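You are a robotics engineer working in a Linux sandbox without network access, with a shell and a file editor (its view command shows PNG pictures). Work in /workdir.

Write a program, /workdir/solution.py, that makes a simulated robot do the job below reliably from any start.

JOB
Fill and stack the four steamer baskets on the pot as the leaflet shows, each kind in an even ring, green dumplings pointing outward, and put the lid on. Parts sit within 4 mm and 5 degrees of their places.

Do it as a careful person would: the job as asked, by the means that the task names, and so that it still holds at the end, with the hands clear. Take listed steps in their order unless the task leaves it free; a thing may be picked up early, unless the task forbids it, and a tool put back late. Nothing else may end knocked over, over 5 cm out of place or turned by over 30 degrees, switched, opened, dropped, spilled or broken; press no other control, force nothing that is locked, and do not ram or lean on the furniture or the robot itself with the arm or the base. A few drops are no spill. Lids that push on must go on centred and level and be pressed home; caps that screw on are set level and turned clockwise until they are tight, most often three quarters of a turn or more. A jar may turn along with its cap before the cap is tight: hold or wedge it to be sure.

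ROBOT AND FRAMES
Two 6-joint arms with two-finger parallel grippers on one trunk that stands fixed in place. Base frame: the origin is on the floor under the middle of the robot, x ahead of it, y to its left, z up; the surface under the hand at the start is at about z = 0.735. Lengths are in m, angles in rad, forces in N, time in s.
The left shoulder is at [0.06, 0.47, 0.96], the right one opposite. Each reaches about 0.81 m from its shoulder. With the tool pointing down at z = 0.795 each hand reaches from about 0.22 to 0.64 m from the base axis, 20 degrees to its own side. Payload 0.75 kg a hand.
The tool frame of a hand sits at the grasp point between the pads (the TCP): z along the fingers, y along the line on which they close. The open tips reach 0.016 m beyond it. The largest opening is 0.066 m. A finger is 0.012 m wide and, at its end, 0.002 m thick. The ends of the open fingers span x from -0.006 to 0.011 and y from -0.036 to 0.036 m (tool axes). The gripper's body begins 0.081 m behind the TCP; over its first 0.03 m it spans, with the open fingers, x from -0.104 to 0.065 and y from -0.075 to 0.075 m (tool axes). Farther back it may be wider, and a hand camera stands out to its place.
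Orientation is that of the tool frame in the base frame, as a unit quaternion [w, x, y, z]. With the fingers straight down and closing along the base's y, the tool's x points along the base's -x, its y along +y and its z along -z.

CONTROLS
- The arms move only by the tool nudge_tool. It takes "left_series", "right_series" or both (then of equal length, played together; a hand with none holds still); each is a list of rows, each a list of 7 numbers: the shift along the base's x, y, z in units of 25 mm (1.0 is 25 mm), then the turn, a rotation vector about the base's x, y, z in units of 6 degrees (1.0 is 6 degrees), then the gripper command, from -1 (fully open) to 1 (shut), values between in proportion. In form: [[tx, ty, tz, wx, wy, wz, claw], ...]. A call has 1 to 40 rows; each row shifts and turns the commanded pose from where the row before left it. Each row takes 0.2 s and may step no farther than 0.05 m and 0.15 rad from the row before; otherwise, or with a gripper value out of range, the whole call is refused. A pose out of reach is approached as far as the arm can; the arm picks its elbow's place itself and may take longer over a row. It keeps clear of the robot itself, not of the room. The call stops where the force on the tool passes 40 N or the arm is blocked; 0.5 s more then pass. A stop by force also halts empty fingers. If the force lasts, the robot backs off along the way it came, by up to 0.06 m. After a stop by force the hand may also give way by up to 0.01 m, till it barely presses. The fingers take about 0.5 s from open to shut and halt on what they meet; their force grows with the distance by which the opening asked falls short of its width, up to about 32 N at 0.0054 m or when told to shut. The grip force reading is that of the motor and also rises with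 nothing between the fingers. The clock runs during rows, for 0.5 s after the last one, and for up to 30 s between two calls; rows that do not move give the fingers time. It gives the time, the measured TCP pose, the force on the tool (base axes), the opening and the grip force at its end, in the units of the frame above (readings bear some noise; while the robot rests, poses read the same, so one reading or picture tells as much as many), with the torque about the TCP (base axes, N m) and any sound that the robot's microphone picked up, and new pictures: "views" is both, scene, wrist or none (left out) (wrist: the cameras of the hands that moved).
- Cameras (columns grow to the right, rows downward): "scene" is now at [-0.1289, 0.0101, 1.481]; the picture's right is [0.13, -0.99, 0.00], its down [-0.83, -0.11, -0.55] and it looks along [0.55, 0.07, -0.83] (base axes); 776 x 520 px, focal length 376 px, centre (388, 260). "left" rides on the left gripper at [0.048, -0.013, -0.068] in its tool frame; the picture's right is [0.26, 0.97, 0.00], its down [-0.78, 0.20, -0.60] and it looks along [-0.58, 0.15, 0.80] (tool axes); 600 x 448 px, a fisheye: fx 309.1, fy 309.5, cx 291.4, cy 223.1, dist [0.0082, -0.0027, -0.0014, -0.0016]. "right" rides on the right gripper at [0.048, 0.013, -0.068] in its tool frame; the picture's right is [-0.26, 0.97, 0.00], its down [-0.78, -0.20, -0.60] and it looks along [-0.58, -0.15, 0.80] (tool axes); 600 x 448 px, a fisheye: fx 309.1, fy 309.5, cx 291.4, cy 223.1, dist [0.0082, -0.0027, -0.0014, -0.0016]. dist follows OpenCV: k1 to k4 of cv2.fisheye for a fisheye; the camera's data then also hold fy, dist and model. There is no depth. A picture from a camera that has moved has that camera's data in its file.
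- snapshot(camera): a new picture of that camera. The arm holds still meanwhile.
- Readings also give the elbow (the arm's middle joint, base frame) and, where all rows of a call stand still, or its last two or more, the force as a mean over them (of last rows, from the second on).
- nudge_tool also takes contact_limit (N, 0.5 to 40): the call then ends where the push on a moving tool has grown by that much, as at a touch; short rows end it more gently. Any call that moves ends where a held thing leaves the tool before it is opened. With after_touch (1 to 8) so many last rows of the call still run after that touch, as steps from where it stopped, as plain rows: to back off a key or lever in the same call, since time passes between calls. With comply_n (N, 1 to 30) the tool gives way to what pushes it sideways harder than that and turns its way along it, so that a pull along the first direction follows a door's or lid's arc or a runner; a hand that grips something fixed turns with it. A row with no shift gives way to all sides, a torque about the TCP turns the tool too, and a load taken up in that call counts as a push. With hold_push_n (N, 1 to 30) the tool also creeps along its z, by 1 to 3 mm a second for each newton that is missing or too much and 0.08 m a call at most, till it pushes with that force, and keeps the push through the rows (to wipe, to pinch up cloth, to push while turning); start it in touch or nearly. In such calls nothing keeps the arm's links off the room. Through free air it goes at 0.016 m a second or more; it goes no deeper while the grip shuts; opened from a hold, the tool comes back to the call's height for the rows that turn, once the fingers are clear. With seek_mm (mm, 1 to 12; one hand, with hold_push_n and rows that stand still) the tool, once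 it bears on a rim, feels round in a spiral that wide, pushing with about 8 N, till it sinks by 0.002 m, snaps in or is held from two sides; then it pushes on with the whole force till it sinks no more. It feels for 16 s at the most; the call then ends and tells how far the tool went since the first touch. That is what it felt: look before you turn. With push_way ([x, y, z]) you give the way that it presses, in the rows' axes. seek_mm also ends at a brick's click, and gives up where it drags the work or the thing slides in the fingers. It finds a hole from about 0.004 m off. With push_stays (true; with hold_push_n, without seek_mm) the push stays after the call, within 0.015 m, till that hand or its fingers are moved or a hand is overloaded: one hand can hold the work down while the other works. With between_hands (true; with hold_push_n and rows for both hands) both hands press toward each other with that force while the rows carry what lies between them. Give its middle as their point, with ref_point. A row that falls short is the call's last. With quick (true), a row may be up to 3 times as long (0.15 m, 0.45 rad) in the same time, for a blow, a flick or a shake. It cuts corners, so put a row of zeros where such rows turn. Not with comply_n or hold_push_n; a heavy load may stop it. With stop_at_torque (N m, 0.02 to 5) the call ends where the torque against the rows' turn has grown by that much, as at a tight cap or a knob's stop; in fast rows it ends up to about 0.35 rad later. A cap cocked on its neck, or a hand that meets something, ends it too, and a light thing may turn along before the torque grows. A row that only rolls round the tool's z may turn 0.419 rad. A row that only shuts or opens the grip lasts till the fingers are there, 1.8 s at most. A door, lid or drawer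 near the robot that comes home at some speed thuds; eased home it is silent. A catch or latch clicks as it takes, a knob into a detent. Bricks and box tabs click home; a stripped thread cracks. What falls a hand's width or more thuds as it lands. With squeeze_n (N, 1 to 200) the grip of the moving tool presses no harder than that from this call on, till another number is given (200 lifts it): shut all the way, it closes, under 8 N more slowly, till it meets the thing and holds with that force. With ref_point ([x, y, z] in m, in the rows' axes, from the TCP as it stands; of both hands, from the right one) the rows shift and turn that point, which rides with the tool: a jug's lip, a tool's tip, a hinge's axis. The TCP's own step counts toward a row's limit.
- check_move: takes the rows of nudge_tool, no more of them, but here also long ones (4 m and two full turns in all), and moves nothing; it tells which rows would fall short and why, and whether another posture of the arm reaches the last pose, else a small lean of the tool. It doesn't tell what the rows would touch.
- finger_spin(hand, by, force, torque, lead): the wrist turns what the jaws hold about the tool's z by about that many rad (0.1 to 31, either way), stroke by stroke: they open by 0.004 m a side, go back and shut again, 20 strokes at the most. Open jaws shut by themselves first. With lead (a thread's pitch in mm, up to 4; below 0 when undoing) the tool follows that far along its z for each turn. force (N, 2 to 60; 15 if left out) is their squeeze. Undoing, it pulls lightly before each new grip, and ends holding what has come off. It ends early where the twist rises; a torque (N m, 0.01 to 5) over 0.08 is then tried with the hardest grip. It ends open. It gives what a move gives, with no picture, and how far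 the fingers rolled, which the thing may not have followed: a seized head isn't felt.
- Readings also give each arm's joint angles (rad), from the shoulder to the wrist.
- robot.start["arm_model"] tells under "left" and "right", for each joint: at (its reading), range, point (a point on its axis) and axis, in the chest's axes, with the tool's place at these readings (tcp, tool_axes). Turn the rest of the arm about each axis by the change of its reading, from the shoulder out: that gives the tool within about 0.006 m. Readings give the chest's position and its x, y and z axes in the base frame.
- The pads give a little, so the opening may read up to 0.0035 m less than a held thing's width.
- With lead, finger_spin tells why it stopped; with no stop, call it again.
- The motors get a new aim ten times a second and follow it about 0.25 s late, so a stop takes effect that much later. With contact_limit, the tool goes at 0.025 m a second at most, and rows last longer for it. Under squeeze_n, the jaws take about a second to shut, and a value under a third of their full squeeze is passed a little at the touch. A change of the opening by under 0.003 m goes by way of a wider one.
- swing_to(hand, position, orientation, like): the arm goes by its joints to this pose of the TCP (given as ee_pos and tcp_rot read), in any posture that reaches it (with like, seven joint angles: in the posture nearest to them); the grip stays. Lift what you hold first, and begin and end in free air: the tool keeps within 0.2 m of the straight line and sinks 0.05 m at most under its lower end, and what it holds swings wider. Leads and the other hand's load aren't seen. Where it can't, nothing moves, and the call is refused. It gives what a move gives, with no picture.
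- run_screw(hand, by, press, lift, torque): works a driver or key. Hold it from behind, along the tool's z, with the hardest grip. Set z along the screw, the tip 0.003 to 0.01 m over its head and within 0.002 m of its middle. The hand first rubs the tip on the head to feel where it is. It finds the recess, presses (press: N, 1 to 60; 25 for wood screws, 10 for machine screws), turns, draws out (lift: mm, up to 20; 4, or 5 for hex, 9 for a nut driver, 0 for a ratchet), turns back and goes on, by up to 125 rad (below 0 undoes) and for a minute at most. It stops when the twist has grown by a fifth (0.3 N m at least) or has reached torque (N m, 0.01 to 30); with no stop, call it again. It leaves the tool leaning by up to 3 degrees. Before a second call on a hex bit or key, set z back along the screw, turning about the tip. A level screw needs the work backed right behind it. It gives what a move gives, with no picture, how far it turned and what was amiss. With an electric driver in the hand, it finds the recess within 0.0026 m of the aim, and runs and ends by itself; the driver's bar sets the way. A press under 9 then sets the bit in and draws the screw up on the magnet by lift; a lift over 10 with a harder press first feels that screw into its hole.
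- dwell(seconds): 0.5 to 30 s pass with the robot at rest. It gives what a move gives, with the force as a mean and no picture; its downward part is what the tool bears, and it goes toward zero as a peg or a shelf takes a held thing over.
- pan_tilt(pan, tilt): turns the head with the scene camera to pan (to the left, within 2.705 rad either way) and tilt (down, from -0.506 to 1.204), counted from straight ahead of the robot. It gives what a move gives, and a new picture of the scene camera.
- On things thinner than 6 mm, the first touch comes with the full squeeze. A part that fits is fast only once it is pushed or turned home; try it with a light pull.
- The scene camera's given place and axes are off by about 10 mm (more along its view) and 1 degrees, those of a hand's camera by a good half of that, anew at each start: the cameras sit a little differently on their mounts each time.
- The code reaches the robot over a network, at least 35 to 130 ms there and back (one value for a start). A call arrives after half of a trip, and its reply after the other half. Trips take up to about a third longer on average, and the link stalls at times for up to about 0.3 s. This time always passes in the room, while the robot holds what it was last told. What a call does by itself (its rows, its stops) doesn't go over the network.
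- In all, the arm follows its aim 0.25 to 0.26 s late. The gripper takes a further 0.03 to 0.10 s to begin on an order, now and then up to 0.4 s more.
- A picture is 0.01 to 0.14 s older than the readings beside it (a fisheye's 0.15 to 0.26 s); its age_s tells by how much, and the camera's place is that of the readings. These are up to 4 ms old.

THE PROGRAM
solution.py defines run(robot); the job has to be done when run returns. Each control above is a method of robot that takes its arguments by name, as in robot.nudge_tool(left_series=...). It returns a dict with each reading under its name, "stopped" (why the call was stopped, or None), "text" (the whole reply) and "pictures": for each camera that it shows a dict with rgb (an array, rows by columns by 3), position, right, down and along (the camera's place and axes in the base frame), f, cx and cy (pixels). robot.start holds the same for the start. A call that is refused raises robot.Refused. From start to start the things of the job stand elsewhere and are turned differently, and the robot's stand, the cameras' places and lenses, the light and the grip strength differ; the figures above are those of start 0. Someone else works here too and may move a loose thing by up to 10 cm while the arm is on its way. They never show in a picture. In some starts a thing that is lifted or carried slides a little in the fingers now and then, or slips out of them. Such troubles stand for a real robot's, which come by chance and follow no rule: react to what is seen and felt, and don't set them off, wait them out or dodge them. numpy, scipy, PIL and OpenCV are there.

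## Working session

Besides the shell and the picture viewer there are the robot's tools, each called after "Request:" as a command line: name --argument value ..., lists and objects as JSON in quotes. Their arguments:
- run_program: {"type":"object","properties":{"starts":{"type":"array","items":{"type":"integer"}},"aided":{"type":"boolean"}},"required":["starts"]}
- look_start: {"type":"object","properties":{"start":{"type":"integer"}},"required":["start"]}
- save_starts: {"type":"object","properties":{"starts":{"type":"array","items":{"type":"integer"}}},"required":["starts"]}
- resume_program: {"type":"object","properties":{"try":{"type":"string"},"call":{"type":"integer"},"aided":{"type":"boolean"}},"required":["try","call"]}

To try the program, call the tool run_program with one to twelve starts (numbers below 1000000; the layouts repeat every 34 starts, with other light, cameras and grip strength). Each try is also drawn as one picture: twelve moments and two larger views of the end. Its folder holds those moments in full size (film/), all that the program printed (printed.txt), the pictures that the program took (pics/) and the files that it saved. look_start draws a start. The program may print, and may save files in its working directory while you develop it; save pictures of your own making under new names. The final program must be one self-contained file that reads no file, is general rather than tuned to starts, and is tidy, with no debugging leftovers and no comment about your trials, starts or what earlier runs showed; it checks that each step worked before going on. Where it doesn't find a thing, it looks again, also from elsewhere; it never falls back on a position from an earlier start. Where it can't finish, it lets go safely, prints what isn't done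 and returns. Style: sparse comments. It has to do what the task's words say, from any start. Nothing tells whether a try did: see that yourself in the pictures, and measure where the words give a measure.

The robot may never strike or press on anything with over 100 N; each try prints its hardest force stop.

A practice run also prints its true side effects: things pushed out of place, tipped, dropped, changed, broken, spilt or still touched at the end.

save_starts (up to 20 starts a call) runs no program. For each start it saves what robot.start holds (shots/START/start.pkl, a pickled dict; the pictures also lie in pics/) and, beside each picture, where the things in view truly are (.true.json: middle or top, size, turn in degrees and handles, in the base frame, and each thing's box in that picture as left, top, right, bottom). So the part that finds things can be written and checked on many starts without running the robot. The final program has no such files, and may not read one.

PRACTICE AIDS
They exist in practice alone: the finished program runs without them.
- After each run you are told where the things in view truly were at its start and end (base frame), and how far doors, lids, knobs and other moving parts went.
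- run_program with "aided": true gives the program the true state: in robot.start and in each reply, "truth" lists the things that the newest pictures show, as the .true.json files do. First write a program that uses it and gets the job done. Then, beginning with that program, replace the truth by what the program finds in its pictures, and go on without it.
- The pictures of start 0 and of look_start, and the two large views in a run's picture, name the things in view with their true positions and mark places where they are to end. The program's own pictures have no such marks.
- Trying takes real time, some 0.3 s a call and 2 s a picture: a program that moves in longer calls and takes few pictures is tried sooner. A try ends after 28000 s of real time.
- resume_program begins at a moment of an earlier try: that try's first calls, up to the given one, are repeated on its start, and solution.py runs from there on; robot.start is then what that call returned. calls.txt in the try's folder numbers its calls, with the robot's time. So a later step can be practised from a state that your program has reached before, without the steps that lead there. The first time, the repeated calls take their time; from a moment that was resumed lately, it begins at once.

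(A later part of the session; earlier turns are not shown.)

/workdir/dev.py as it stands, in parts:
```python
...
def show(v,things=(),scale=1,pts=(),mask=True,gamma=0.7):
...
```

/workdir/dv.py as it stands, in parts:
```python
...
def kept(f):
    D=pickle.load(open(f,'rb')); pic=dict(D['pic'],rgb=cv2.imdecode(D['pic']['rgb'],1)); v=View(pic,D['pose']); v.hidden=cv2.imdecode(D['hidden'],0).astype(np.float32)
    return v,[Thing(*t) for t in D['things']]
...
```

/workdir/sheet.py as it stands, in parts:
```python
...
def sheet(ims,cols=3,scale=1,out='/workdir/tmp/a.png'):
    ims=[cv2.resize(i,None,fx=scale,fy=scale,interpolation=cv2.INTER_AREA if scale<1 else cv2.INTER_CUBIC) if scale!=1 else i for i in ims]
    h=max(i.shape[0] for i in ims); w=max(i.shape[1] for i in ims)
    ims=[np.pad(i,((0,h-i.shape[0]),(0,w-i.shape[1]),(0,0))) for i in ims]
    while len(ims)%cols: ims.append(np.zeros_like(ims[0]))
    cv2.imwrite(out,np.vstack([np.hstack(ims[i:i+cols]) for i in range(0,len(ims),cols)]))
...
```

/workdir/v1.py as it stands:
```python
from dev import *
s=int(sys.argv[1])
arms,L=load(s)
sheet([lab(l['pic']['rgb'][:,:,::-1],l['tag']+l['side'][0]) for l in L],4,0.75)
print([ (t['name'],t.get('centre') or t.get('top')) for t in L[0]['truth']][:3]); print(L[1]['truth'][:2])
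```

```bash
cd /workdir; sed -n 1,340p src/f_job.py
```

```text
# ---------------------------------------------------------------- the job

PARK = {"left": np.array([0.33, 0.56, 1.1]), "right": np.array([0.33, -0.48, 1.1])}
HEAD_POSES = [(0.12, 0.92), (0.3, 0.85), (-0.1, 0.98)]
GRIP = np.array([0.002, 0, 0.010])  # the point between the pads that holds, in the tool frame
WALL_OPENING = 0.028
SQUEEZE = 10  # N
GRIP_WIDTHS = {"bun": (0.036, 0.049), "cone": (0.0355, 0.0393), "dumpling": (0.018, 0.048), "purse": (0.025, 0.038),
               "basket": (0.003, 0.012), "lid": (0.018, 0.034), "pot": (0.001, 0.014)}
YAWS = np.arange(24) * np.pi / 12


def gripping(point, R):
    return point - R @ GRIP, R


def raised(pose, height):
    return pose[0] + height * UP, pose[1]


def level(yaw):
    return turn(yaw * UP)


def turn_by_slats(view, thing):
    if thing.kind == "basket":
        yaw, clearness = slat_angle(view, thing)
        if clearness > 0.7:
            thing.R = thing.R @ level(wrap(yaw - thing.yaw, np.pi))


def fills(piece, slot):
    askew = abs(wrap(piece.yaw - slot.yaw, np.pi)) * (piece.kind == "dumpling")
    return apart(piece.p, slot.p) < 0.0025 and askew < 0.055


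class Job:
    def __init__(self, robot):
        self.robot = robot
        self.left, self.right, self.head = Arm(robot, "left"), Arm(robot, "right"), Head(robot)
        self.room = Room()
        self.pot = self.lid = None
        self.baskets = []  # not yet on the pot
        self.stack = []  # the pot and what is on it
        self.filling = []  # the pieces in the top basket

    # ------------------------------------------------------------ moving

    def go(self, arm, p, R, **options):
        arm.move(*self.room.route(arm, p, R), **options)

    def park(self, arm):
        if np.linalg.norm(arm.p - PARK[arm.side]) > 0.02:
            self.go(arm, PARK[arm.side], facing(0))

    def descend(self, arm, above, pose):
        """Goes down from above to the pose, and makes sure that nothing held the hand up."""
        arm.move(*self.room.route(arm, *above), pose, pace=0.02, exact=True)
        if np.linalg.norm(arm.p - pose[0]) > 0.005:
            raise Mishap(f"something is in the {arm.side} hand's way")

    def take(self, arm, thing):
        narrowest, widest = GRIP_WIDTHS[thing.kind]
        if thing.kind == "cone":
            arm.pinch(widest, narrowest)
        else:
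            arm.set_fingers(0, squeeze_n=SQUEEZE if thing.kind in FOOD else 200)
        if not narrowest < arm.width < widest:
            arm.set_fingers(min(max(arm.width + 0.01, widest), OPEN))
            raise Mishap(f"the {arm.side} hand missed the {thing.kind}")
        arm.held = thing.seen_from(arm.p, arm.R)
        arm.load, arm.grip, arm.slipped = thing, arm.width, False
        self.room.things.remove(thing)

    def let_go(self, arm, opening):
        thing, placed = arm.load, arm.held.moved(arm.p, arm.R)
        thing.p, thing.R = placed.p, placed.R
        arm.held = None
        arm.set_fingers(min(opening, OPEN))
        self.room.things.append(thing)

    def recover(self):
        """Forgets what has left the fingers and draws the hands up."""
        for arm in (self.left, self.right):
            arm.rest()
            if arm.held and not arm.holds():
                arm.load.p = at_height(arm.held.moved(arm.p, arm.R).p, MAT + HEIGHT.get(arm.load.kind, 0))
                arm.load.R, arm.held = np.eye(3), None
                self.room.things.append(arm.load)
            if np.linalg.norm(arm.p - PARK[arm.side]) > 0.02:
                arm.move(arm.pulled_in(arm.p + 0.06 * UP, arm.R), pace=0.02)
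        for arm in (self.right, self.left):
            if arm.held and arm.held.kind in FOOD:
                self.put_down(arm)
            self.park(arm)

    def persist(self, step, *arguments, tries=5):
        for attempt in range(tries):
            try:
                if attempt:
                    self.recover()
                return step(*arguments)
            except (Mishap, self.robot.Refused) as mishap:
                print(f"{step.__name__}: {mishap}")
                last = mishap
        raise GiveUp(str(last))

    # ------------------------------------------------------------ looking

    def survey(self):
        """Finds the things and calibrates the arms and cameras on them."""
        for arm in (self.left, self.right):
            arm.move((PARK[arm.side], facing(0)))
        for pan, tilt in HEAD_POSES:
            self.robot.pan_tilt(pan=pan, tilt=tilt)
            overview = self.head.shoot()
            view = self.head.view(overview)
            pots = [pot for pot in find_vessels([view], "pot") if handle_angle(view, pot)[1] > 0.4]
            lids = find_vessels([view], "lid")
            if pots and lids and len(find_vessels([view], "basket")) >= 3:
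                break
        else:
            raise Mishap("the pot, the lid and the baskets aren't all in sight")
        cells = find_field(view, lids[0], pots[0]).cells & (GRID[..., 1] < pots[0].p[1])

        def landmarks(view):
            return find_vessels([view], "basket")[:4] + find_vessels([view], "lid")[:1] + \
                [piece for kind in ("cone", "dumpling", "purse") for piece in find_food(view, kind, cells)]

        marks, shots = landmarks(view), [overview]
        for arm, kinds, heights in ((self.left, ["basket"], (0.95, 1.04)), (self.right, FOOD, (0.89, 0.96))):
            middle = np.mean([mark.p for mark in marks if mark.kind in kinds], 0)
            heading = arm.heading(middle)
            middle = arm.shoulder + min(apart(middle, arm.shoulder), 0.43) * way(heading)
            poses = [(at_height(middle - 0.075 * way(heading + roll), heights[k % 2]), facing(heading + roll))
                     for k, roll in enumerate((2.3, 1.15, 0, -1.15, -2.3))]
            towards = arm.heading(lids[0].p)
            poses.append(arm.pulled_in(at_height(lids[0].p - 0.04 * way(towards), 0.9), facing(towards)))
            own = []
            for pose in poses:
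                arm.move(pose)
                own.append(arm.shoot())
            arm.eye, arm.eye_axes, quality = locate_eye([shot.picture for shot in own], arm.eye, arm.eye_axes, arm.width)
            arm.move((PARK[arm.side], facing(0)))
            if quality < 0.6:
                raise Mishap(f"the {arm.side} camera doesn't show the fingers")
            shots += own
        if min(calibrate(shots, marks, landmarks).values()) < 8:
            raise Mishap("the cameras don't agree")
        for arm in (self.left, self.right):
            arm.rest()
        view = self.head.view(overview)
        views = [view] + [self.left.view(shot) for shot in shots if shot.source is self.left]
        self.baskets = find_vessels(views, "basket")[:4]
        if len(self.baskets) < 4:
            raise Mishap("not all baskets are in sight")
        self.pot, self.lid = (refine([view], thing, resting(thing.kind)).thing for thing in
                              (min(find_vessels([view], old.kind) or [old], key=lambda new: apart(new.p, old.p))
                               for old in (pots[0], lids[0])))
        self.pot.R = level(handle_angle(view, self.pot)[0])
        for basket in self.baskets:
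            fitted = refine(views, basket, resting("basket", 0.01, 0.1)).thing
            yaw = max((slat_angle(view, fitted) for view in views), key=lambda found: found[1])[0]
            yaw = max((yaw, yaw + np.pi), key=lambda yaw: lacing(views, fitted, yaw))
            basket.p, basket.R = fitted.p, fitted.R @ level(yaw - fitted.yaw)
        self.stack = [self.pot]
        self.room.field = find_field(view, self.lid, self.pot)
        self.room.things = [self.pot, self.lid] + self.baskets
        self.note_food([view])

    def note_food(self, views):
        """Replaces what is known of the loose food by what the views show."""
        cells = self.room.field.cells
        vessels = self.room.of_kind(*CIRCLES)
        for vessel in vessels:
            cells = cells & ~cells_near(vessel.p, 0.085)
            for view in views:
                view.hide(vessel.body()[::3])
        found = []
        for view in views:
            ground = disc_colour(view, np.array([self.room.field.front + 0.15, self.room.field.right + 0.2, MAT]), 0, 0.13)
            found += [piece for kind in FOOD for piece in find_food(view, kind, cells, MAT, ground)
                      if all(apart(piece.p, other.p) > 0.03 for other in found)]
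        for piece in found:
            piece.p = refine([views[0]], Thing(piece.kind, at_height(piece.p, MAT), piece.R), resting(piece.kind)).thing.p
        self.room.things = vessels + self.filling + found
        return found

    def loose_pieces(self, kind):
        self.park(self.right)
        pieces = [piece for piece in self.note_food([self.head.view()]) if piece.kind == kind]
        field = self.room.field
        for arm, x, y in ((self.right, 0.1, field.right + 0.15), (self.right, 0.1, field.right + 0.35),
                          (self.left, 0.08, self.pot.p[1] - 0.15), (self.left, 0.08, self.pot.p[1] + 0.2)):
            if pieces:
                break
            self.go(arm, *arm.pulled_in(np.array([field.front + x, y, 0.97]), facing(0)))
            view = arm.view()
            self.park(arm)
            pieces = [piece for piece in self.note_food([view, self.head.view()]) if piece.kind == kind]
        if not pieces:
            raise Mishap(f"no {kind} is in sight")
        return pieces

    def spot(self, view, thing):
        """Corrects a thing's place by the view, even if it was moved; False if it doesn't show."""
        tight = resting(thing.kind, 0.0007) if thing.kind in FOOD else resting(thing.kind, 0.003, 0.03)
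        fit = refine([view], thing, tight)
        if fit.quality < 0.8:
            fit = max(fit, search(view, thing, 0.025, tight), key=lambda fit: fit.quality * fit.good)
        if fit.quality < (0.8 if thing.kind in CIRCLES else 0.55):
            loose = refine([view], fit.thing, resting(thing.kind, 0.008, 0.12))
            fit = loose if loose.quality > fit.quality + 0.1 else fit
        if not fit.good or (thing.kind in CIRCLES and not looks_right(view, fit.thing)):
            found = find_food(view, thing.kind, cells_near(thing.p, 0.14), thing.p[2]) if thing.kind in FOOD else \
                find_vessels([view], thing.kind, thing.p[2]) + find_vessels([view], thing.kind)
            others = [other for other in self.room.of_kind(thing.kind) if other is not thing]
            found = [new for new in found if all(np.linalg.norm(new.p - other.p) > 0.025 for other in others)]
            if not found:
                return False
            fit = refine([view], min(found, key=lambda new: apart(new.p, thing.p)), tight)
        keep = 0 if thing.kind == "dumpling" else thing.yaw - fit.thing.yaw
        thing.p, thing.R = fit.thing.p, fit.thing.R @ level(keep)
        return True

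    def look_down_on(self, vessel, yaws=YAWS, shift=-0.02):
        """A view of the vessel from above by the left hand, by which its place is corrected."""
        arm = self.left
        for height in (0.09, 0.09, 0.16, 0.09):
            options = []
            for yaw in yaws:
                p = vessel.p + shift * way(yaw) + height * UP
                pose = arm.pulled_in(p, facing(yaw))
                short = p - pose[0]
                options.append((30 * np.linalg.norm(short) - 25 * short @ way(yaw), [pose]))
            plan = self.room.choose(arm, options, hand_points(OPEN))
            if plan is None:
                continue
            arm.aim_fingers(OPEN)
            self.go(arm, *plan[1][0])
            view, before = arm.view(), vessel.p
            if not self.spot(view, vessel):
                self.park(arm)
                self.spot(self.head.view(), vessel)
            elif np.linalg.norm(vessel.p - before) < 0.025:
                if not self.filling:
                    turn_by_slats(view, vessel)
                return view
        raise Mishap(f"the {vessel.kind} isn't in sight")

    def check_hold(self, arm, view):
        """Corrects where the held thing sits in the fingers."""
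        kind = arm.held.kind
        spread = (0.004, 0.001, 0.003, 0.02, 0.06, 0.1 * (kind == "dumpling")) if kind in FOOD else \
            (0.004, 0.004, 0.004, 0.06, 0.06, 0)
        freedom = np.kron(np.eye(2), arm.R) @ np.diag(spread)
        guess = arm.held.moved(arm.p, arm.R)
        fit = max((refine([view], guess, freedom * slack, reaches) for slack, reaches in
                   ((1, (10, 6, 4, 2, 2)), (3, (30, 20, 12, 8, 4, 2, 2)))), key=lambda fit: round(fit.quality, 1))
        if fit.quality > 0.5:
            turn_by_slats(view, fit.thing)
            arm.held = fit.thing.seen_from(arm.p, arm.R)

    # ------------------------------------------------------------ food

    def grasp_plan(self, arm, piece):
        """How to take a piece: cost, poses above it and at it, and the opening."""
        inside = piece in self.filling
        height = 0.0107 if piece.kind == "cone" else 0.012
        leans = np.arange(0, 1, 0.05) if arm is self.right else [0]
        yaws = YAWS if piece.kind != "dumpling" else piece.yaw + (YAWS if arm is self.right else np.array([0, np.pi]))
        for margin in (0.008,) if inside else (0.02, 0.01):
            options = []
            for yaw in yaws:
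                askew = abs(np.sin(yaw - piece.yaw)) * (piece.kind == "dumpling")
                for lean in leans:
                    if askew < 0.9 and (lean == 0 or np.cos(yaw - arm.heading(piece.p)) > 0.4):
                        pose = gripping(piece.p + (height + 0.004 * np.sin(lean)) * UP, facing(yaw, lean))
                        above = pose[0] + 0.056 * UP - 0.02 * np.sin(lean) * way(yaw), pose[1]
                        options.append((3 * lean + 2 * askew, [above, pose]))
            opening = min(FOOD[piece.kind].width + margin, OPEN)
            plan = self.room.choose(arm, options, hand_points(opening), [piece])
            if plan:
                askew = abs(plan[1][1][1][:, 1] @ piece.R[:, 0]) * (piece.kind == "dumpling")
                return plan[0], plan[1], opening + 0.015 * askew
        return None

    def pick(self, arm, piece):
        for _ in range(3):
            plan = self.grasp_plan(arm, piece)
            if plan is None:
                break
            arm.aim_fingers(plan[2])
            self.go(arm, *plan[1][0])
            before = piece.p
            if not self.spot(arm.view(), piece):
                raise Mishap(f"the {piece.kind} isn't where it was")
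            plan = self.grasp_plan(arm, piece)
            if plan and np.linalg.norm(piece.p - before) < 0.015:
                above, pose = plan[1]
                self.descend(arm, above, pose)
                yaw = bearing(pose[1][:, 1]) - np.pi / 2
                piece.R = piece.R @ level(yaw - piece.yaw - wrap(yaw - piece.yaw, np.pi) * (piece.kind == "dumpling"))
                self.take(arm, piece)
                arm.held.p[1] = 0
                if piece in self.filling:
                    self.filling.remove(piece)
                arm.move(raised(pose, 0.008), pace=0.01)
                if max(arm.mean_squeeze(), arm.mean_squeeze()) < 0.5:
                    arm.move(pose, pace=0.01)
                    self.let_go(arm, plan[2])
                    raise Mishap(f"the {piece.kind} didn't come up")
                return arm.move(above, pace=0.025)
        raise Mishap(f"the {arm.side} hand can't get at the {piece.kind}")

    def release_plan(self, arm, places, height):
        """Of places (cost, point, yaw) for the held piece, the poses above the best one and at it."""
        held = arm.held
        options = []
        for cost, point, yaw in places:
            R = level(yaw) @ held.R.T
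            pose = point + 0.0007 * UP - R @ held.p, R
            options.append((cost, [raised(pose, height), pose]))
        plan = self.room.choose(arm, options, np.vstack([hand_points(arm.width + 0.009), held.body()[::3]]))
        if plan is None:
            raise Mishap(f"there is no room to put the {held.kind} down")
        return plan[1]

    def put_down(self, arm):
        """Stands the held piece on a free spot of the mat that both arms reach."""
        cells = GRID[::4, ::4].reshape(-1, 3) + MAT * UP
        reach = np.max([np.hypot(*(cells - each.shoulder)[:, :2].T) for each in (self.left, self.right)], 0)
        cells, reach = (part[(reach < 0.572) & (cells[:, 0] > self.room.field.front + 0.04)] for part in (cells, reach))
        free = np.min([np.hypot(*(cells - thing.p)[:, :2].T) - (0.16 if thing.kind in CIRCLES else 0.03)
                       for thing in self.room.things], 0)
        costs = 60 * np.maximum(0.06 - free, 0) + 10 * reach + 30 * np.maximum(self.room.field.front + 0.06 - cells[:, 0], 0)
        places = [(costs[k], cells[k], yaw) for k in np.argsort(costs)[:12:3] for yaw in YAWS]
        above, pose = self.release_plan(arm, places, 0.05)
        self.go(arm, *above)
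        arm.move(pose, pace=0.02)
```

```bash
cd /workdir; sed -n 340,660p src/f_job.py; cat src/t_debug.py
```

```text
        arm.move(pose, pace=0.02)
        self.let_go(arm, arm.width + 0.016)
        arm.load.p, arm.load.R = at_height(arm.load.p, MAT), level(arm.load.yaw)
        arm.move(above)

    def fetch(self, kind):
        """Takes a piece into the left hand, by way of the right one if it lies too far."""
        pieces = self.loose_pieces(kind)
        piece = next((piece for piece in pieces if self.grasp_plan(self.left, piece)), None)
        if piece is None:
            pieces.sort(key=lambda piece: apart(piece.p, self.right.shoulder))
            piece = next((piece for piece in pieces if self.grasp_plan(self.right, piece)), pieces[0])
            self.pick(self.right, piece)
            self.put_down(self.right)
            self.park(self.right)
        self.pick(self.left, piece)

    def slots(self, kind):
        """The places of the ring in the top basket; the first lies square to the pot's handles."""
        food = FOOD[kind]
        angles = self.pot.yaw + np.pi / 2 + np.arange(food.count) * 2 * np.pi / food.count
        return [Thing(kind, self.stack[-1].p - FLOOR * UP + food.ring * way(angle), level(angle)) for angle in angles]

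    def empty_slots(self, kind):
        return [slot for slot in self.slots(kind) if not any(fills(piece, slot) for piece in self.filling)]

    def strays(self, kind):
        return [piece for piece in self.filling if not any(fills(piece, slot) for slot in self.slots(kind))]

    def inspect(self, kind):
        """Notes what is in the top basket; what seems amiss is looked at from a second side."""
        basket, expected, views = self.stack[-1], len(self.filling), []
        for _ in range(2):
            side = bearing(self.left.R[:, 1]) - np.pi / 2
            yaws = [yaw for yaw in YAWS if not views or np.cos(yaw - side) < 0]
            views.append(self.look_down_on(basket, yaws))
            floor, tight, fits = basket.p[2] - FLOOR, resting(kind, 0.0007), []
            for view in views:
                ground = disc_colour(view, basket.p, 0.074, 0.078) - RIM_OVER_MAT
                for piece in find_food(view, kind, cells_near(basket.p, 0.07), floor, ground) + self.filling:
                    guess = Thing(kind, at_height(piece.p, floor), level(piece.yaw))
                    fits.append(refine(views, search(view, guess, 0.008, tight).thing, tight, (3, 2, 2)))
            found = distinct([fit for fit in fits if fit.good], 0.022)
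            self.room.things = [thing for thing in self.room.things if thing not in self.filling] + found
            self.filling = found
            if len(found) == expected and not self.strays(kind):
                break

    def place(self, kind):
        arm, basket = self.left, self.stack[-1]

        def plan(slots):
            here = arm.held.moved(arm.p, arm.R).p
            turns = (0, np.pi) if kind == "dumpling" else np.r_[np.linspace(-0.45, 0.45, 7), np.pi]
            places = [(min(abs(off), 0.5) + 20 * apart(slot.p, here), slot.p, slot.yaw + np.pi + off)
                      for slot in slots for off in turns]
            return self.release_plan(arm, places, FLOOR + 0.016)

        self.go(arm, *plan(self.empty_slots(kind))[0])
        view = arm.view()
        self.check_hold(arm, view)
        view.hide(arm.held.moved(arm.p, arm.R).body()[::5])
        fit = refine([view], basket, resting("basket", 0.002, 0.01))
        if fit.quality < 0.4 or apart(fit.thing.p, basket.p) > 0.006:
            raise Mishap("the basket isn't where it was")
        basket.p = (basket.p + fit.thing.p) / 2
        above, pose = plan(self.empty_slots(kind))
        self.descend(arm, above, pose)
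        self.let_go(arm, arm.width + 0.009)
        self.filling.append(arm.load)
        arm.move(above, pace=0.02)

    def add_piece(self, kind):
        """Puts one more piece in its place; True if the ring is complete."""
        self.inspect(kind)
        if not self.empty_slots(kind):
            return True
        if self.strays(kind):
            self.pick(self.left, self.strays(kind)[0])
        else:
            self.fetch(kind)
        self.place(kind)
        return False

    def fill(self, kind):
        if not any(self.persist(self.add_piece, kind) for _ in range(FOOD[kind].count + 9)):
            raise GiveUp(f"the {kind}s don't sit in their places")

    # ------------------------------------------------------------ vessels

    def seat(self, vessel, host):
        """Where a basket or the lid sits on the host, or on the mat if the host is a point."""
        if isinstance(host, Thing):
            return host.p + (HEIGHT[vessel.kind] - FOOT) * UP
        return at_height(host, MAT + HEIGHT[vessel.kind])

    def vessel_plan(self, vessel, seat, yaws):
        """A grasp that also allows putting the vessel on the seat: the poses above it and at it."""
        if vessel.kind == "lid":
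            grasps = [gripping((KNOB_TOP - 0.009) * UP, facing(yaw)) for yaw in YAWS]
        else:
            grasps = [gripping(0.076 * way(angle) - 0.02 * UP, facing(angle + sense * np.pi / 2))
                      for angle in YAWS for sense in (-1, 1)]
        options = []
        for p, R in grasps:
            pose = vessel.p + vessel.R @ p, vessel.R @ R
            above = pose[0] + 0.05 * vessel.R[:, 2], pose[1]
            for yaw in yaws:
                end = seat + level(yaw) @ p, level(yaw) @ R
                reach = max(apart(each[0], self.left.shoulder) for each in (pose, end))
                options.append((3 * reach, [above, pose, raised(end, 0.03), end]))
        opening = 0.046 if vessel.kind == "lid" else WALL_OPENING
        skip = [thing for thing in self.room.things if apart(thing.p, vessel.p) < 0.03]
        plan = self.room.choose(self.left, options, hand_points(opening), skip)
        return plan and (plan[1][0], plan[1][1], opening)

    def pick_vessel(self, vessel, seat, yaws):
        arm = self.left
        self.look_down_on(vessel)
        for _ in range(3):
            plan = self.vessel_plan(vessel, seat, yaws)
            if plan is None:
                break
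            arm.aim_fingers(plan[2])
            self.go(arm, *plan[0])
            before = Thing(vessel.kind, vessel.p, vessel.R)
            fit = refine([arm.view()], vessel, resting(vessel.kind, 0.002, 0.01), (12, 8, 5, 3, 2))
            if fit.quality < 0.6 or apart(fit.thing.p, vessel.p) > 0.008:
                self.look_down_on(vessel)
                continue
            vessel.p = fit.thing.p
            above, pose = ((p + vessel.p - before.p, R) for p, R in plan[:2])
            self.descend(arm, above, pose)
            self.take(arm, vessel)
            return arm.move(raised(pose, 0.03), pace=0.012)
        raise Mishap(f"the left hand can't get at the {vessel.kind}")

    def put_vessel(self, host, yaws):
        arm = self.left
        vessel = arm.load

        def plan():
            options = []
            for yaw in yaws:
                R = level(yaw) @ arm.held.R.T
                pose = self.seat(vessel, host) - R @ arm.held.p, R
                options.append((apart(pose[0], arm.shoulder), [raised(pose, 0.022), pose]))
            best = self.room.choose(arm, options, hand_points(arm.width + 0.016))
            if best is None:
                raise Mishap(f"there is no way to put the {vessel.kind} down")
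            return best[1]

        self.go(arm, *plan()[0])
        self.check_hold(arm, arm.view())
        above, pose = plan()
        arm.move(*self.room.route(arm, *above), raised(pose, FOOT + 0.003), pace=0.015, exact=True)
        arm.move(raised(pose, -0.001), pace=0.004)
        if arm.p[2] > pose[0][2] + 0.004:
            raise Mishap(f"the {vessel.kind} doesn't go home")
        self.let_go(arm, arm.width + 0.016)
        arm.move(arm.pulled_in(pose[0] + 0.045 * UP, pose[1]), pace=0.02)

    def move_vessel(self, vessel, host, yaw=None):
        """Puts a basket or the lid on the host, and makes sure that it sits level and centred."""
        yaws = YAWS[::3] if yaw is None else [yaw]
        if not self.left.held:
            if isinstance(host, Thing) and apart(vessel.p, host.p) > 0.1:
                self.look_down_on(host)
            self.pick_vessel(vessel, self.seat(vessel, host), yaws)
        elif isinstance(host, Thing):
            before = host.p
            if self.spot(self.head.view(), host) and apart(host.p, before) < 0.005:
                host.p = before
        self.put_vessel(host, yaws)
        self.look_down_on(vessel)
        miss = vessel.p - self.seat(vessel, host)
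        if isinstance(host, Thing) and (np.hypot(*miss[:2]) > 0.003 or miss[2] > 0.002 or vessel.tilt > 0.025):
            raise Mishap(f"the {vessel.kind} doesn't sit in the {host.kind}")
        if yaw is not None and abs(wrap(vessel.yaw - yaw)) > 0.06:
            raise Mishap(f"the {vessel.kind} sits askew")

    def drag_pot(self, goal):
        """Draws the pot, which is too heavy to lift, over the mat to where the left arm can work above it."""
        arm, pot = self.left, self.pot
        if not arm.held:
            self.look_down_on(pot)
            if apart(pot.p, goal) < 0.012:
                return True
            options = []
            for angle in YAWS:
                for sense in (-1, 1):
                    for lean in (0, 0.06, 0.12, 0.18):
                        R = turn(lean * way(angle + np.pi / 2)) @ facing(angle + sense * np.pi / 2)
                        pose = gripping(pot.p + 0.076 * way(angle) - 0.014 * UP, R)
                        if abs(np.sin(angle - pot.yaw)) > 0.55:
                            cost = 5 * lean - way(angle) @ unit(goal - pot.p)
                            options.append((cost, [(pose[0] - 0.04 * R[:, 2], R), pose, (pose[0] + goal - pot.p, R)]))
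            plan = self.room.choose(arm, options, hand_points(WALL_OPENING), [pot])
            if plan is None:
                raise Mishap("the left hand can't get at the pot")
            arm.aim_fingers(WALL_OPENING)
            self.go(arm, *plan[1][0])
            self.descend(arm, *plan[1][:2])
            self.take(arm, pot)
        start = arm.held.moved(arm.p, arm.R)
        outline = np.vstack([0.076 * compass(24) - 0.06 * UP, 0.082 * compass(24) - 0.012 * UP] +
                            [np.array([(0.098, 0.022, -0.022), (0.098, -0.022, -0.022)]) * [end, 1, 1] for end in (-1, 1)])
        outline = outline @ start.R.T

        def cost(via):
            path = np.vstack([np.linspace(start.p, via, 12)[2:], np.linspace(via, goal, 12)])
            gaps = self.room.distances((path[:, None] + outline).reshape(-1, 3)).reshape(len(path), -1).min(1)
            return apart(start.p, via) + apart(via, goal) + 20 * np.maximum(0.015 - gaps, 0).mean()

        ticks = np.linspace(-0.5, 0.5, 11) * apart(start.p, goal)
        via = min(((start.p + goal) / 2 + (x, y, 0) for x in ticks for y in ticks), key=cost)
        p, R = arm.p, arm.R
        arm.move(*((at_height(p + point - start.p, p[2]), R) for point in (via, goal)), pace=0.012)
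        self.let_go(arm, WALL_OPENING)
        pot.p, pot.R = at_height(pot.p, MAT + HEIGHT["pot"]), level(pot.yaw)
        arm.move((arm.p - 0.05 * R[:, 2], R), pace=0.02)
        return False

    def make_room(self):
        """Clears a spot near the left arm and the mat between the arms, and brings the pot to that spot."""
        first = min(self.baskets, key=lambda basket: apart(basket.p, self.lid.p))
        spot = at_height(first.p, self.pot.p[2])
        hosts = [basket for basket in self.baskets if basket is not first and basket.tilt < 0.04]
        for vessel, order in ((first, self.pot.p), (self.lid, self.left.shoulder)):
            hosts.sort(key=lambda host: apart(host.p, order))
            host = next((host for host in hosts if self.vessel_plan(vessel, self.seat(vessel, host), YAWS[::3])), None)
            if host is None:
                raise GiveUp(f"there is no place to set the {vessel.kind} aside")
            self.persist(self.move_vessel, vessel, host)
            hosts.remove(host)

        def cost(p):
            ends = [p + end * 0.02 * self.pot.R[:, 0] for end in (-1, 1)]
            gap = min(apart(end, basket.p) for end in ends for basket in self.baskets) - 0.162
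            return apart(p, spot) + 5 * max(0.022 - gap, 0) + 5 * max(apart(p, self.left.shoulder) - 0.435, 0)

        ticks = np.arange(-0.06, 0.061, 0.005)
        goal = min((spot + (x, y, 0) for x in ticks for y in ticks), key=cost)
        for _ in range(4):
            if self.persist(self.drag_pot, goal):
                break
        if apart(self.pot.p, self.left.shoulder) > 0.46:
            raise GiveUp("the pot doesn't come within reach")
        self.persist(self.find_handles)

    def find_handles(self):
        """The baskets and the rings are set square to the pot's handles."""
        yaws = self.pot.yaw + np.r_[-0.3, 0, 0.3, np.pi - 0.3, np.pi, np.pi + 0.3]
        yaw, clearness = handle_angle(self.look_down_on(self.pot, yaws, 0.07), self.pot)
        if clearness < 0.35:
            self.park(self.left)
            yaw, clearness = handle_angle(self.head.view(), self.pot)
        if clearness > 0.35:
            self.pot.R = level(yaw)
        self.pot.R = level(wrap(self.pot.yaw + np.pi / 2, np.pi) - np.pi / 2)

    def add_basket(self):
        def covered(basket):
            return any(apart(other.p, basket.p) < 0.1 and other.p[2] > basket.p[2] + 0.008
                       for other in self.baskets + [self.lid])

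        if all(covered(basket) for basket in self.baskets):
            ticks = np.arange(-0.1, 0.26, 0.01)
            spots = [self.pot.p + (x, y + 0.1, 0) for x in ticks for y in ticks]

            def cost(p):
                gap = min(apart(p, thing.p) - 0.16 - 0.03 * (thing is self.pot) for thing in self.baskets + [self.pot])
                behind = 0.45 - abs(self.left.heading(p) - self.left.heading(self.pot.p))
                return apart(p, self.left.shoulder) + 20 * max(0.02 - gap, 0) + 2 * max(behind, 0) + \
                    20 * max(self.room.field.front + 0.09 - p[0], 0) + 20 * max(p[1] - self.pot.p[1] - 0.17, 0)

            self.persist(self.move_vessel, self.lid, min(spots, key=cost))
        basket = min((basket for basket in self.baskets if not covered(basket)),
                     key=lambda basket: self.left.heading(basket.p))
        self.persist(self.move_vessel, basket, self.stack[-1], self.pot.yaw)
        self.baskets.remove(basket)
        self.cover(basket)

    def cover(self, vessel):
        self.room.things = [thing for thing in self.room.things if thing not in self.filling]
        self.filling = []
        self.stack.append(vessel)

    def put_lid_on(self):
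        self.persist(self.move_vessel, self.lid, self.stack[-1])
        self.cover(self.lid)

    def steps(self):
        yield "finding the things", lambda: self.persist(self.survey, tries=3)
        yield "bringing the pot within reach", self.make_room
        for kind in FOOD:
            yield f"the basket for the {kind}s", self.add_basket
            yield f"the {kind}s", lambda kind=kind: self.fill(kind)
        yield "the lid", self.put_lid_on

    def finish(self):
        for arm in (self.right, self.left):
            self.park(arm)


def run(robot):
    job = Job(robot)
    steps = list(job.steps())
    for done, (_, step) in enumerate(steps):
        try:
            step()
        except (GiveUp, Mishap, robot.Refused) as reason:
            print(f"Stopped ({reason}). Not done: " + ", ".join(name for name, _ in steps[done:]))
            break
    else:
        print("All four baskets are filled and stacked, and the lid is on.")
    job.finish()


# ======== debugging tail
import os, pickle, time, traceback, functools
_LOG = []; _T = dict(t=0, calls=0, pics=0, depth=0, truth=None)
def _say(s): open('trace.txt', 'a').write('%6.0f c%d %s%s\n' % (_T['t'], _T['calls'], '  ' * _T['depth'], s))
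def _f(x): return ' '.join('%.1f' % v for v in np.ravel(x))
def _d(a):
    if isinstance(a, Thing): return '%s(%s y%.1f t%.1f)' % (a.kind, _f(a.p * 1000), np.degrees(a.yaw), np.degrees(a.tilt))
    if isinstance(a, Arm): return a.side[0]
    if isinstance(a, View): return 'v%s' % getattr(a, 'no', '?')
    if isinstance(a, (list, tuple)) and len(a) < 6: return '[' + ','.join(map(_d, a)) + ']'
    if isinstance(a, np.ndarray): return _f(a * 1000) if a.size == 3 else '..'
    if isinstance(a, float): return '%.3f' % a
    return str(a)[:30] if not isinstance(a, (list, tuple)) else '[%d]' % len(a)
class _Robot:
    def __init__(s, r): s.r = r; s.start = r.start; s.Refused = r.Refused
    def __getattr__(s, n):
        if n.startswith('__') or n == 'r': raise AttributeError(n)
        def call(**k):
            o = getattr(s.r, n)(**k); _T['calls'] += 1; _T['t'] = o.get('t', _T['t']); _T['reply'] = o
            if o.get('truth'): _T['truth'] = o['truth']; pickle.dump((_T['calls'], o['truth']), open('truth.pkl', 'ab'))
            if o.get('stopped') or 'sound' in str(o.get('text', '')).lower() or o.get('sound'): _say('!! %s | %s' % (o.get('stopped'), o.get('sound') or ''))
            for p in (o.get('pictures') or {}).values(): p['no'] = _T['calls']
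            return o
        return call
    def __getstate__(s): return {'x': 1}
_vi = View.__init__
def _view_init(s, picture, pose=None): _vi(s, picture, pose); s.no = picture.get('no'); s.picture = picture
View.__init__ = _view_init
def _keep(v, things, tag):
    os.makedirs('dbg', exist_ok=True)
    pickle.dump(dict(pic=dict(v.picture, rgb=cv2.imencode('.png', v.rgb)[1]), pose=(v.eye, v.axes), hidden=cv2.imencode('.png', v.hidden.astype(np.uint8))[1], things=[(t.kind, t.p, t.R) for t in things]), open('dbg/%04d_%s.pkl' % (v.no, tag), 'wb'))
_refine = refine
def refine(views, guess, *a, **k):
    f = _refine(views, guess, *a, **k); _T['fit'] = f; _T['view'] = views[0]
    import sys
    who = sys._getframe(1).f_code.co_name
    if who in ('spot', 'pick_vessel', 'place', '<genexpr>') and len(views) == 1:
        _say('fit v%s %s q%.2f s%.2f d[%s] t%.1f' % (views[0].no, guess.kind, f.quality, f.seen, _f((f.thing.p - guess.p) * 1000), np.degrees(f.thing.tilt))); _keep(views[0], [guess, f.thing], who.strip('<>'))
    return f
def _wrap(cls, name):
    fn = getattr(cls, name)
    @functools.wraps(fn)
    def w(self, *a, **k):
        _say('%s %s' % (name, ' '.join(_d(x) for x in a))); _T['depth'] += 1
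        try: r = fn(self, *a, **k)
        except Exception as e: _say('EXC %r' % e); raise
        finally: _T['depth'] -= 1
        if name == 'look_down_on': _say('  -> ' + _d(a[0])); _T['last'] = r
        if name == 'check_hold': h = a[0].held; _say('  -> %s rot[%s]' % (_f(h.p * 1000), _f(np.degrees(rotvec(h.R @ _T['held'].R.T)))) + ' was ' + _f(_T['held'].p * 1000))
        if name == 'find_handles': _say('  -> ' + _d(self.pot) + ' %.2f' % handle_angle(_T['last'], self.pot)[1])
        if name == 'take': _T['held'] = a[0].held; _say('  -> width %.1f force %.1f' % (a[0].width * 1000, _T['reply'][a[0].side + '_grip_force']))
        if name == 'inspect':
            sl = self.slots(a[0]); _keep(_T['last'], self.filling + [self.stack[-1]], 'inspect')
            _say('  -> ' + ' | '.join('%s %.1f' % (_f((p.p - s.p) * 1000), np.degrees(wrap(p.yaw - s.yaw, np.pi))) for p in self.filling for s in [min(sl, key=lambda s: apart(s.p, p.p))]))
        if name == 'note_food': _keep(a[0][0], r, 'food'); _say('  -> ' + ' '.join('%s%d' % (k, sum(p.kind == k for p in r)) for k in FOOD))
        return r
    setattr(cls, name, w)
for _n in 'survey note_food look_down_on check_hold take let_go pick put_down inspect place pick_vessel put_vessel move_vessel drag_pot recover find_handles'.split():
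    if hasattr(Job, _n): _wrap(Job, _n)
_move = Arm.move
def _mv(self, *poses, **k):
    c = _T['calls']
    try: return _move(self, *poses, **k)
    finally: _say('mv %s n%d to %s err[%s] rot%.1f F[%s] w%.1f q4,5,6[%s] calls%d' % (self.side[0], len(poses), _f(poses[-1][0] * 1000), _f((self.p - poses[-1][0]) * 1000), np.degrees(np.linalg.norm(rotvec(self.R @ poses[-1][1].T))), ' '.join('%.0f' % x for x in self.force), self.width * 1000, _f(self.q[3:]), _T['calls'] - c))
Arm.move = _mv
_ms = Arm.mean_squeeze
def _msq(self):
    r = _ms(self); _say('sq ask %.2f w %.1f f %.1f' % (self.opening * 1000, self.width * 1000, r)); return r
Arm.mean_squeeze = _msq
def _state(job):
    import io
    class P(pickle.Pickler):
        def persistent_id(s, o): return o.__name__ if isinstance(o, type) and o.__name__ in ('Job', 'Arm', 'Head', 'Room', 'Thing', 'Field', '_Robot') else 'view' if isinstance(o, View) else None
    b = io.BytesIO(); P(b).dump(job); return b.getvalue()
def run(robot):
    robot = _Robot(robot); cfg = CONFIG; first = 0
    if cfg.get('resume'):
        class U(pickle.Unpickler):
            def persistent_load(s, n): return None if n == 'view' else globals()[n]
        import io
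        first, _T['calls'], blob = cfg['resume']; job = U(io.BytesIO(blob)).load()
        job.robot = job.left.robot = job.right.robot = job.head.robot = robot
    else: job = Job(robot)
    steps = list(job.steps())
    if cfg.get('exp'): return experiment(job)
    try:
        for done, (name, step) in enumerate(steps):
            if done < first: continue
            if done >= cfg.get('until', 99): break
            _say('==== %d %s' % (done, name)); pickle.dump((done, _T['calls'], _state(job)), open('state%d.pkl' % done, 'wb'))
            step()
        else: print('DONE', round(_T['t']))
        pickle.dump((done, _T['calls'], _state(job)), open('state%d.pkl' % done, 'wb')) if done == cfg.get('until') else job.finish()
    except Exception as e:
        _say(traceback.format_exc()); print('FAILED at', name, repr(e))
```

```bash
cd /workdir; cat dv.py tmp/v1.py tmp/ed.py dev.py r1.py; ls runs | tail -20; ls runs/029_start0 runs/029_start0/dbg | head -60
```

```text
from dev import *
def kept(f):
    D=pickle.load(open(f,'rb')); pic=dict(D['pic'],rgb=cv2.imdecode(D['pic']['rgb'],1)); v=View(pic,D['pose']); v.hidden=cv2.imdecode(D['hidden'],0).astype(np.float32)
    return v,[Thing(*t) for t in D['things']]
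if __name__=='__main__':
    d=glob.glob(f'/workdir/runs/{sys.argv[1]}')[0]; sc=float(sys.argv[2]); ims=[]
    for n in sys.argv[3:]:
        for f in sorted(glob.glob(f'{d}/dbg/{int(n):04d}_*.pkl' if n.isdigit() else f'{d}/dbg/*_{n}.pkl')):
            v,T=kept(f); ims.append(lab(show(v,T[1:] if len(T)==2 and T[0].kind==T[1].kind else T,sc,mask=False),f.split('/')[-1][:-4]))
    sheet(ims,min(len(ims),int(1900/ims[0].shape[1])))
import sys; sys.path.insert(0,'/workdir')
from dv import *
ims=[]
for r,n in [(a.split(':')) for a in sys.argv[2:]]:
    f=sorted(glob.glob(f'/workdir/runs/{r}/dbg/{int(n):04d}_*.pkl'))[0]; v,T=kept(f); ims.append(lab(show(v,T[1:] if len(T)==2 and T[0].kind==T[1].kind else T,float(sys.argv[1]),mask=False),r+' '+n))
    t=T[-1]
    if t.kind in CIRCLES: ins=disc_colour(v,t.p,0.03,0.065); print(r,n,'warm %.2f knob %.2f'%(ins@WARMTH,(ins-disc_colour(v,t.p+KNOB_TOP*UP,0,0.007,75))[1]))
sheet(ims,min(len(ims),int(1900/ims[0].shape[1])))
def sub(f,a,b,n=1):
    f={'A':'src/c_arm.py','J':'src/f_job.py','E':'src/e_room.py','V':'src/b_vision.py','T':'src/t_debug.py','C':'src/d_calibrate.py','G':'src/a_geom.py'}.get(f,f)
    s=open(f).read(); assert s.count(a)>=1,(f,a); assert n==0 or s.count(a)==1,('many',f,a); open(f,'w').write(s.replace(a,b))
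import pickle,sys,types,glob,time
import numpy as np, cv2
from sheet import sheet,lab
np.set_printoptions(precision=4, suppress=True, linewidth=200)
_src=''.join(open(f).read() for f in sorted(glob.glob('/workdir/src/[a-s]_*.py')))
S=types.ModuleType('S'); sys.modules['S']=S; exec(compile(_src,'S','exec'),S.__dict__)
globals().update({k:v for k,v in S.__dict__.items() if not k.startswith('__')})
STARTS=(0,4,9,16,20,24,27)
def load(s,run='010'):
    D=pickle.load(open(f'/workdir/runs/{run}_start{s}/log.pkl','rb')); r=types.SimpleNamespace(start=D['start'])
    return {a:S.Arm(r,a) for a in ('left','right')},[l for l in D['log'] if 'pic' in l]
def show(v,things=(),scale=1,pts=(),mask=True,gamma=0.7):
    im=(255*(v.rgb[:,:,::-1]/255.)**gamma).astype(np.uint8)
    if mask: im[v.hidden>0.5,0]=120
    im=cv2.resize(im,None,fx=scale,fy=scale,interpolation=cv2.INTER_CUBIC)
    for i,P in enumerate([v.project(t.outline(v.eye)[0]) for t in things]+list(pts)):
        c=[(255,0,255),(255,255,0),(0,0,255),(0,255,0)][i%4]
        for p in P:
            if np.all(np.abs(p)<3000): cv2.circle(im,(int(round(((p[0]+.5)*scale-.5)*4)),int(round(((p[1]+.5)*scale-.5)*4))),3,c,-1,cv2.LINE_AA,2)
    return im
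NAME={'frozen white bun':'bun','frozen yellow corn cone':'cone','frozen green dumpling':'dumpling','frozen pink rice purse':'purse','bamboo steamer basket':'basket','steamer pot':'pot'}
def truths(L):
    out=[]
    for l in L:
        for t in l.get('truth') or []:
            k=NAME.get(t['name'],'lid' if 'lid' in t['name'] else t['name']); c=t.get('centre') or t.get('top')
            p=np.array([c[0],c[1],t['foot_top_z'][0 if k in S.FOOD else 1]])
            if not any(u.kind==k and S.apart(u.p,p)<0.005 for u in out): out.append(S.Thing(k,p,S.turn(np.radians(t.get('yaw',0))*S.UP))); out[-1].raw=t
    return out
def calibrated(s,run='010',verbose=False):
    A,P=load(s,run); H=S.Head(None); pic=P[0]['pic']
    shots=[S.Shot(H,pic,(np.array(pic['position']),S.camera_axes(pic)))]+[S.Shot(A[l['side']],l['pic'],l['q'],l['width']) for l in P[1:]]
    for a,arm in A.items(): arm.eye,arm.eye_axes,_=S.locate_eye([x.picture for x in shots if x.source is arm],arm.eye,arm.eye_axes,0.066)
    v=H.view(shots[0]); G=S.GRID
    al=(G[...,0]>0.25)&(G[...,0]<0.72)&(G[...,1]>-0.45)&(G[...,1]<0.05)
    al=S.find_field(v,S.find_vessels([v],'lid')[:1][0],S.find_vessels([v],'pot')[0]).cells&(G[...,1]<0.1)
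    def detect(v): return S.find_vessels([v],'basket')[:4]+S.find_vessels([v],'lid')[:1]+[f for k in ('cone','dumpling','purse') for f in S.find_food(v,k,al)]
    marks=detect(v); n=S.calibrate([x for x,l in zip(shots,P) if l['tag'] in('scene','cal')],marks,detect)
    if verbose: print(s,len(marks),list(n.values()),end=' ')
    return A,H,shots,marks,P
from dv import *
def trace_truth(d):
    f=open(d+'/truth.pkl','rb'); out={}
    while True:
        try: c,t=pickle.load(f); out[c]=t
        except EOFError: return out
if __name__=='__main__':
    d='runs/011_start0'; TT=trace_truth(d)
    for n in (77,85,87,89):
        v,T=kept(f'{d}/dbg/{n:04d}_spot.pkl'); a,c=handle_angle(v,T[1]); print(n,round(np.degrees(a),1),round(c,2))
    ims=[]
    for f in sorted(glob.glob(d+'/dbg/*')):
        v,T=kept(f); tag=f.split('/')[-1][:-4]
        if T[0].kind!='bun' or 'food' in tag: continue
        if 'inspect' in tag:
            b=refine([v],T[-1],resting('basket',0.003,0.03)).thing; fs=[search(v,Thing('bun',at_height(t.p,b.p[2]-FLOOR)),0.012,resting('bun',0.0007)) for t in T[:-1]]
            tr=truths([dict(truth=TT[int(tag[:4])])]); tb=max([t for t in tr if t.kind=='basket'],key=lambda t:t.p[2])
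            print(tag,[(round(float(x.quality),2),((x.thing.p-b.p)*1000).round(1).tolist()) for x in fs],'true',[((t.p-tb.p)*1000).round().tolist() for t in tr if t.kind=='bun' and t.p[2]>0.8]); ims.append(show(v,[x.thing for x in fs],1,mask=False)[:300,100:450])
        else:
            x=refine([v],T[0],np.array([.004,.004,.003,.02,.02,0])); print(tag,round(x.quality,2),((x.thing.p-T[0].p)*1000).round(1)); ims.append(show(v,[x.thing],1,mask=False)[:300,100:450])
    sheet(ims,5)
020_start0
021_start0
022_start0
023_start0
024_start0
025_start0
026_start0
027_start0
028_start0
028_start24
028_start3
028_start9
029_start0
029_start13
029_start2
029_start20
029_start24
029_start32
029_start4
029_start9
runs/029_start0:
calls.txt
dbg
film
film.png
pics
printed.txt
solution.py
state0.pkl
state1.pkl
trace.txt
truth.pkl

runs/029_start0/dbg:
0004_food.pkl
0004_genexpr.pkl
0034_spot.pkl
0036_spot.pkl
0038_pick_vessel.pkl
0045_genexpr.pkl
0053_spot.pkl
0055_spot.pkl
0057_spot.pkl
0059_pick_vessel.pkl
0064_genexpr.pkl
0072_spot.pkl
0074_genexpr.pkl
0081_spot.pkl
0087_spot.pkl
0089_pick_vessel.pkl
0094_genexpr.pkl
0102_spot.pkl
0108_spot.pkl
0110_spot.pkl
0112_spot.pkl
0114_spot.pkl
0116_spot.pkl
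0118_pick_vessel.pkl
0124_genexpr.pkl
0132_spot.pkl
0138_spot.pkl
0140_pick_vessel.pkl
0148_genexpr.pkl
0155_spot.pkl
```

```bash
cd /workdir; for s in 0 4 32; do echo == $s; grep -n "lid" runs/029_start$s/trace.txt | cut -c1-170 | head -24; done
```

```text
== 0
20:    82 c32   fit v4 lid q1.00 s1.00 d[-0.0 0.0 0.0] t0.2
54:   113 c53 move_vessel lid(367.8 27.7 769.1 y0.0 t0.2) basket(371.9 389.3 802.0 y-89.7 t0.1)
59:   117 c55   pick_vessel lid(367.8 27.7 769.1 y0.0 t0.2) 372.2 389.8 816.6 ..
60:   117 c55     look_down_on lid(367.8 27.7 769.1 y0.0 t0.2)
62:   120 c57       fit v57 lid q0.95 s0.86 d[0.4 -0.3 -1.3] t0.2
63:   120 c57       -> lid(368.2 27.4 767.8 y0.0 t0.2)
65:   122 c59     fit v59 lid q0.96 s0.66 d[0.2 -0.5 0.2] t0.2
67:   124 c60     take l lid(368.5 26.9 768.1 y0.0 t0.2)
73:   132 c64       fit v64 lid q0.63 s0.56 d[-0.3 -0.0 0.3] t1.5
74:   132 c64       fit v64 lid q0.65 s0.57 d[2.0 -10.1 -1.1] t5.7
78:   136 c67     EXC Mishap("the lid doesn't go home")
79:   136 c67   EXC Mishap("the lid doesn't go home")
83:   143 c71 move_vessel lid(368.5 26.9 768.1 y0.0 t0.2) basket(372.2 389.8 801.6 y-89.5 t0.1)
88:   146 c74       fit v74 lid q0.79 s0.56 d[-6.4 1.9 -2.5] t3.4
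89:   146 c74       fit v74 lid q0.67 s0.53 d[-12.5 7.4 -0.5] t0.6
95:   153 c79   look_down_on lid(375.1 388.8 817.7 y89.8 t0.5)
97:   155 c81     fit v81 lid q0.59 s0.86 d[0.1 1.0 -4.8] t3.7
98:   155 c81     -> lid(369.8 394.9 816.7 y89.8 t0.3)
99:   155 c81   EXC Mishap("the lid doesn't sit in the basket")
103:   161 c85 move_vessel lid(369.8 394.9 816.7 y89.8 t0.3) basket(372.2 389.8 801.6 y-89.5 t0.3)
104:   161 c85   pick_vessel lid(369.8 394.9 816.7 y89.8 t0.3) 372.2 389.8 816.6 ..
105:   161 c85     look_down_on lid(369.8 394.9 816.7 y89.8 t0.3)
107:   164 c87       fit v87 lid q0.91 s0.86 d[0.1 -0.2 0.1] t0.3
108:   164 c87       -> lid(369.8 394.6 816.8 y89.8 t0.3)
== 4
20:    84 c32   fit v4 lid q1.00 s1.00 d[-0.0 -0.0 0.0] t0.3
54:   123 c58 move_vessel lid(421.9 78.7 770.0 y0.0 t0.3) basket(425.5 441.1 802.1 y-89.5 t0.5)
59:   126 c60   pick_vessel lid(421.9 78.7 770.0 y0.0 t0.3) 425.6 441.6 816.6 ..
60:   126 c60     look_down_on lid(421.9 78.7 770.0 y0.0 t0.3)
62:   130 c62       fit v62 lid q1.00 s0.81 d[0.8 0.7 -0.6] t0.1
63:   130 c62       -> lid(422.8 79.4 769.4 y0.0 t0.1)
65:   132 c64     fit v64 lid q0.99 s0.64 d[0.1 -0.2 0.3] t0.1
67:   134 c65     take l lid(422.8 79.2 769.7 y0.0 t0.1)
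73:   142 c69       fit v69 lid q0.67 s0.51 d[1.4 -6.4 -4.2] t4.0
74:   142 c69       fit v69 lid q0.44 s0.78 d[43.1 -56.6 -19.5] t34.7
80:   148 c73   look_down_on lid(426.9 441.2 819.4 y45.1 t0.3)
82:   149 c75     fit v75 lid q0.91 s0.82 d[-2.2 5.9 1.2] t2.2
83:   149 c75     -> lid(424.7 447.1 820.6 y45.1 t2.2)
84:   149 c75   EXC Mishap("the lid doesn't sit in the basket")
88:   155 c79 move_vessel lid(424.7 447.1 820.6 y45.1 t2.2) basket(425.6 441.6 801.6 y-89.6 t0.3)
89:   155 c79   pick_vessel lid(424.7 447.1 820.6 y45.1 t2.2) 425.6 441.6 816.6 ..
90:   155 c79     look_down_on lid(424.7 447.1 820.6 y45.1 t2.2)
92:   157 c81       fit v81 lid q0.94 s0.77 d[0.6 -0.5 0.4] t2.7
93:   157 c81       -> lid(425.4 446.6 821.0 y45.1 t2.7)
95:   159 c83     fit v83 lid q0.73 s0.63 d[0.0 0.5 0.1] t2.6
97:   163 c86     take l lid(425.4 447.1 821.1 y45.1 t2.7)
103:   168 c90       fit v90 lid q0.59 s0.52 d[0.9 -5.9 -3.6] t2.8
104:   168 c90       fit v90 lid q0.47 s0.74 d[48.8 -62.8 -20.4] t39.0
110:   178 c97   look_down_on lid(429.4 441.5 819.5 y45.6 t0.9)
== 32
20:    83 c32   fit v4 lid q1.00 s1.00 d[-0.0 0.0 -0.0] t0.3
54:   117 c53 move_vessel lid(377.6 119.1 767.7 y-0.0 t0.3) basket(388.3 481.1 802.1 y-90.8 t0.3)
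59:   121 c55   pick_vessel lid(377.6 119.1 767.7 y-0.0 t0.3) 388.7 481.9 817.0 ..
60:   121 c55     look_down_on lid(377.6 119.1 767.7 y-0.0 t0.3)
62:   124 c57       fit v57 lid q1.00 s0.70 d[-1.0 -0.2 1.8] t0.3
63:   124 c57       -> lid(376.6 119.0 769.5 y-0.0 t0.3)
65:   126 c59     fit v59 lid q0.96 s0.57 d[0.1 0.1 0.0] t0.3
67:   129 c61     take l lid(376.7 119.1 769.5 y-0.0 t0.3)
73:   137 c65       fit v65 lid q0.68 s0.44 d[-2.3 -0.7 2.5] t4.7
74:   137 c65       fit v65 lid q0.87 s0.43 d[-7.3 -5.9 1.8] t9.5
80:   147 c72   look_down_on lid(388.6 482.4 820.5 y44.3 t0.6)
82:   149 c74     fit v74 lid q0.28 s0.76 d[1.8 1.2 -1.8] t0.6
83:   149 c74     fit v74 lid q0.70 s0.87 d[0.0 -0.0 -0.2] t0.5
84:   149 c74     -> lid(398.4 489.5 816.9 y44.3 t0.5)
85:   149 c74   EXC Mishap("the lid doesn't sit in the basket")
89:   156 c78 move_vessel lid(398.4 489.5 816.9 y44.3 t0.5) basket(388.7 481.9 802.0 y-90.8 t0.3)
90:   156 c78   pick_vessel lid(398.4 489.5 816.9 y44.3 t0.5) 388.7 481.9 817.0 ..
91:   156 c78     look_down_on lid(398.4 489.5 816.9 y44.3 t0.5)
93:   159 c80       fit v80 lid q0.86 s0.73 d[0.3 -0.2 -0.1] t0.5
94:   159 c80       -> lid(398.6 489.3 816.9 y44.3 t0.5)
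96:   161 c82     fit v82 lid q0.58 s0.59 d[4.1 -3.9 -4.4] t0.4
97:   161 c82     look_down_on lid(398.6 489.3 816.9 y44.3 t0.5)
99:   162 c84       fit v84 lid q0.86 s0.76 d[-0.1 -0.3 0.0] t0.5
100:   162 c84       -> lid(398.5 489.0 816.9 y44.3 t0.5)
```

```bash
cd /workdir; cat > tmp/l1.py <<'E'
import sys; sys.path.insert(0,'/workdir')
from dv import *
ims=[]
for r,n in [('029_start0',57),('029_start0',59),('029_start0',64),('029_start0',81),('029_start4',69),('029_start32',65)]:
    f=sorted(glob.glob(f'runs/{r}/dbg/{n:04d}_*.pkl'))[0]; v,T=kept(f); ims.append(lab(show(v,[],1.05,mask=False),r+' %d'%n))
sheet(ims,3)
E
python3 tmp/l1.py
```

```text
(no output)
```

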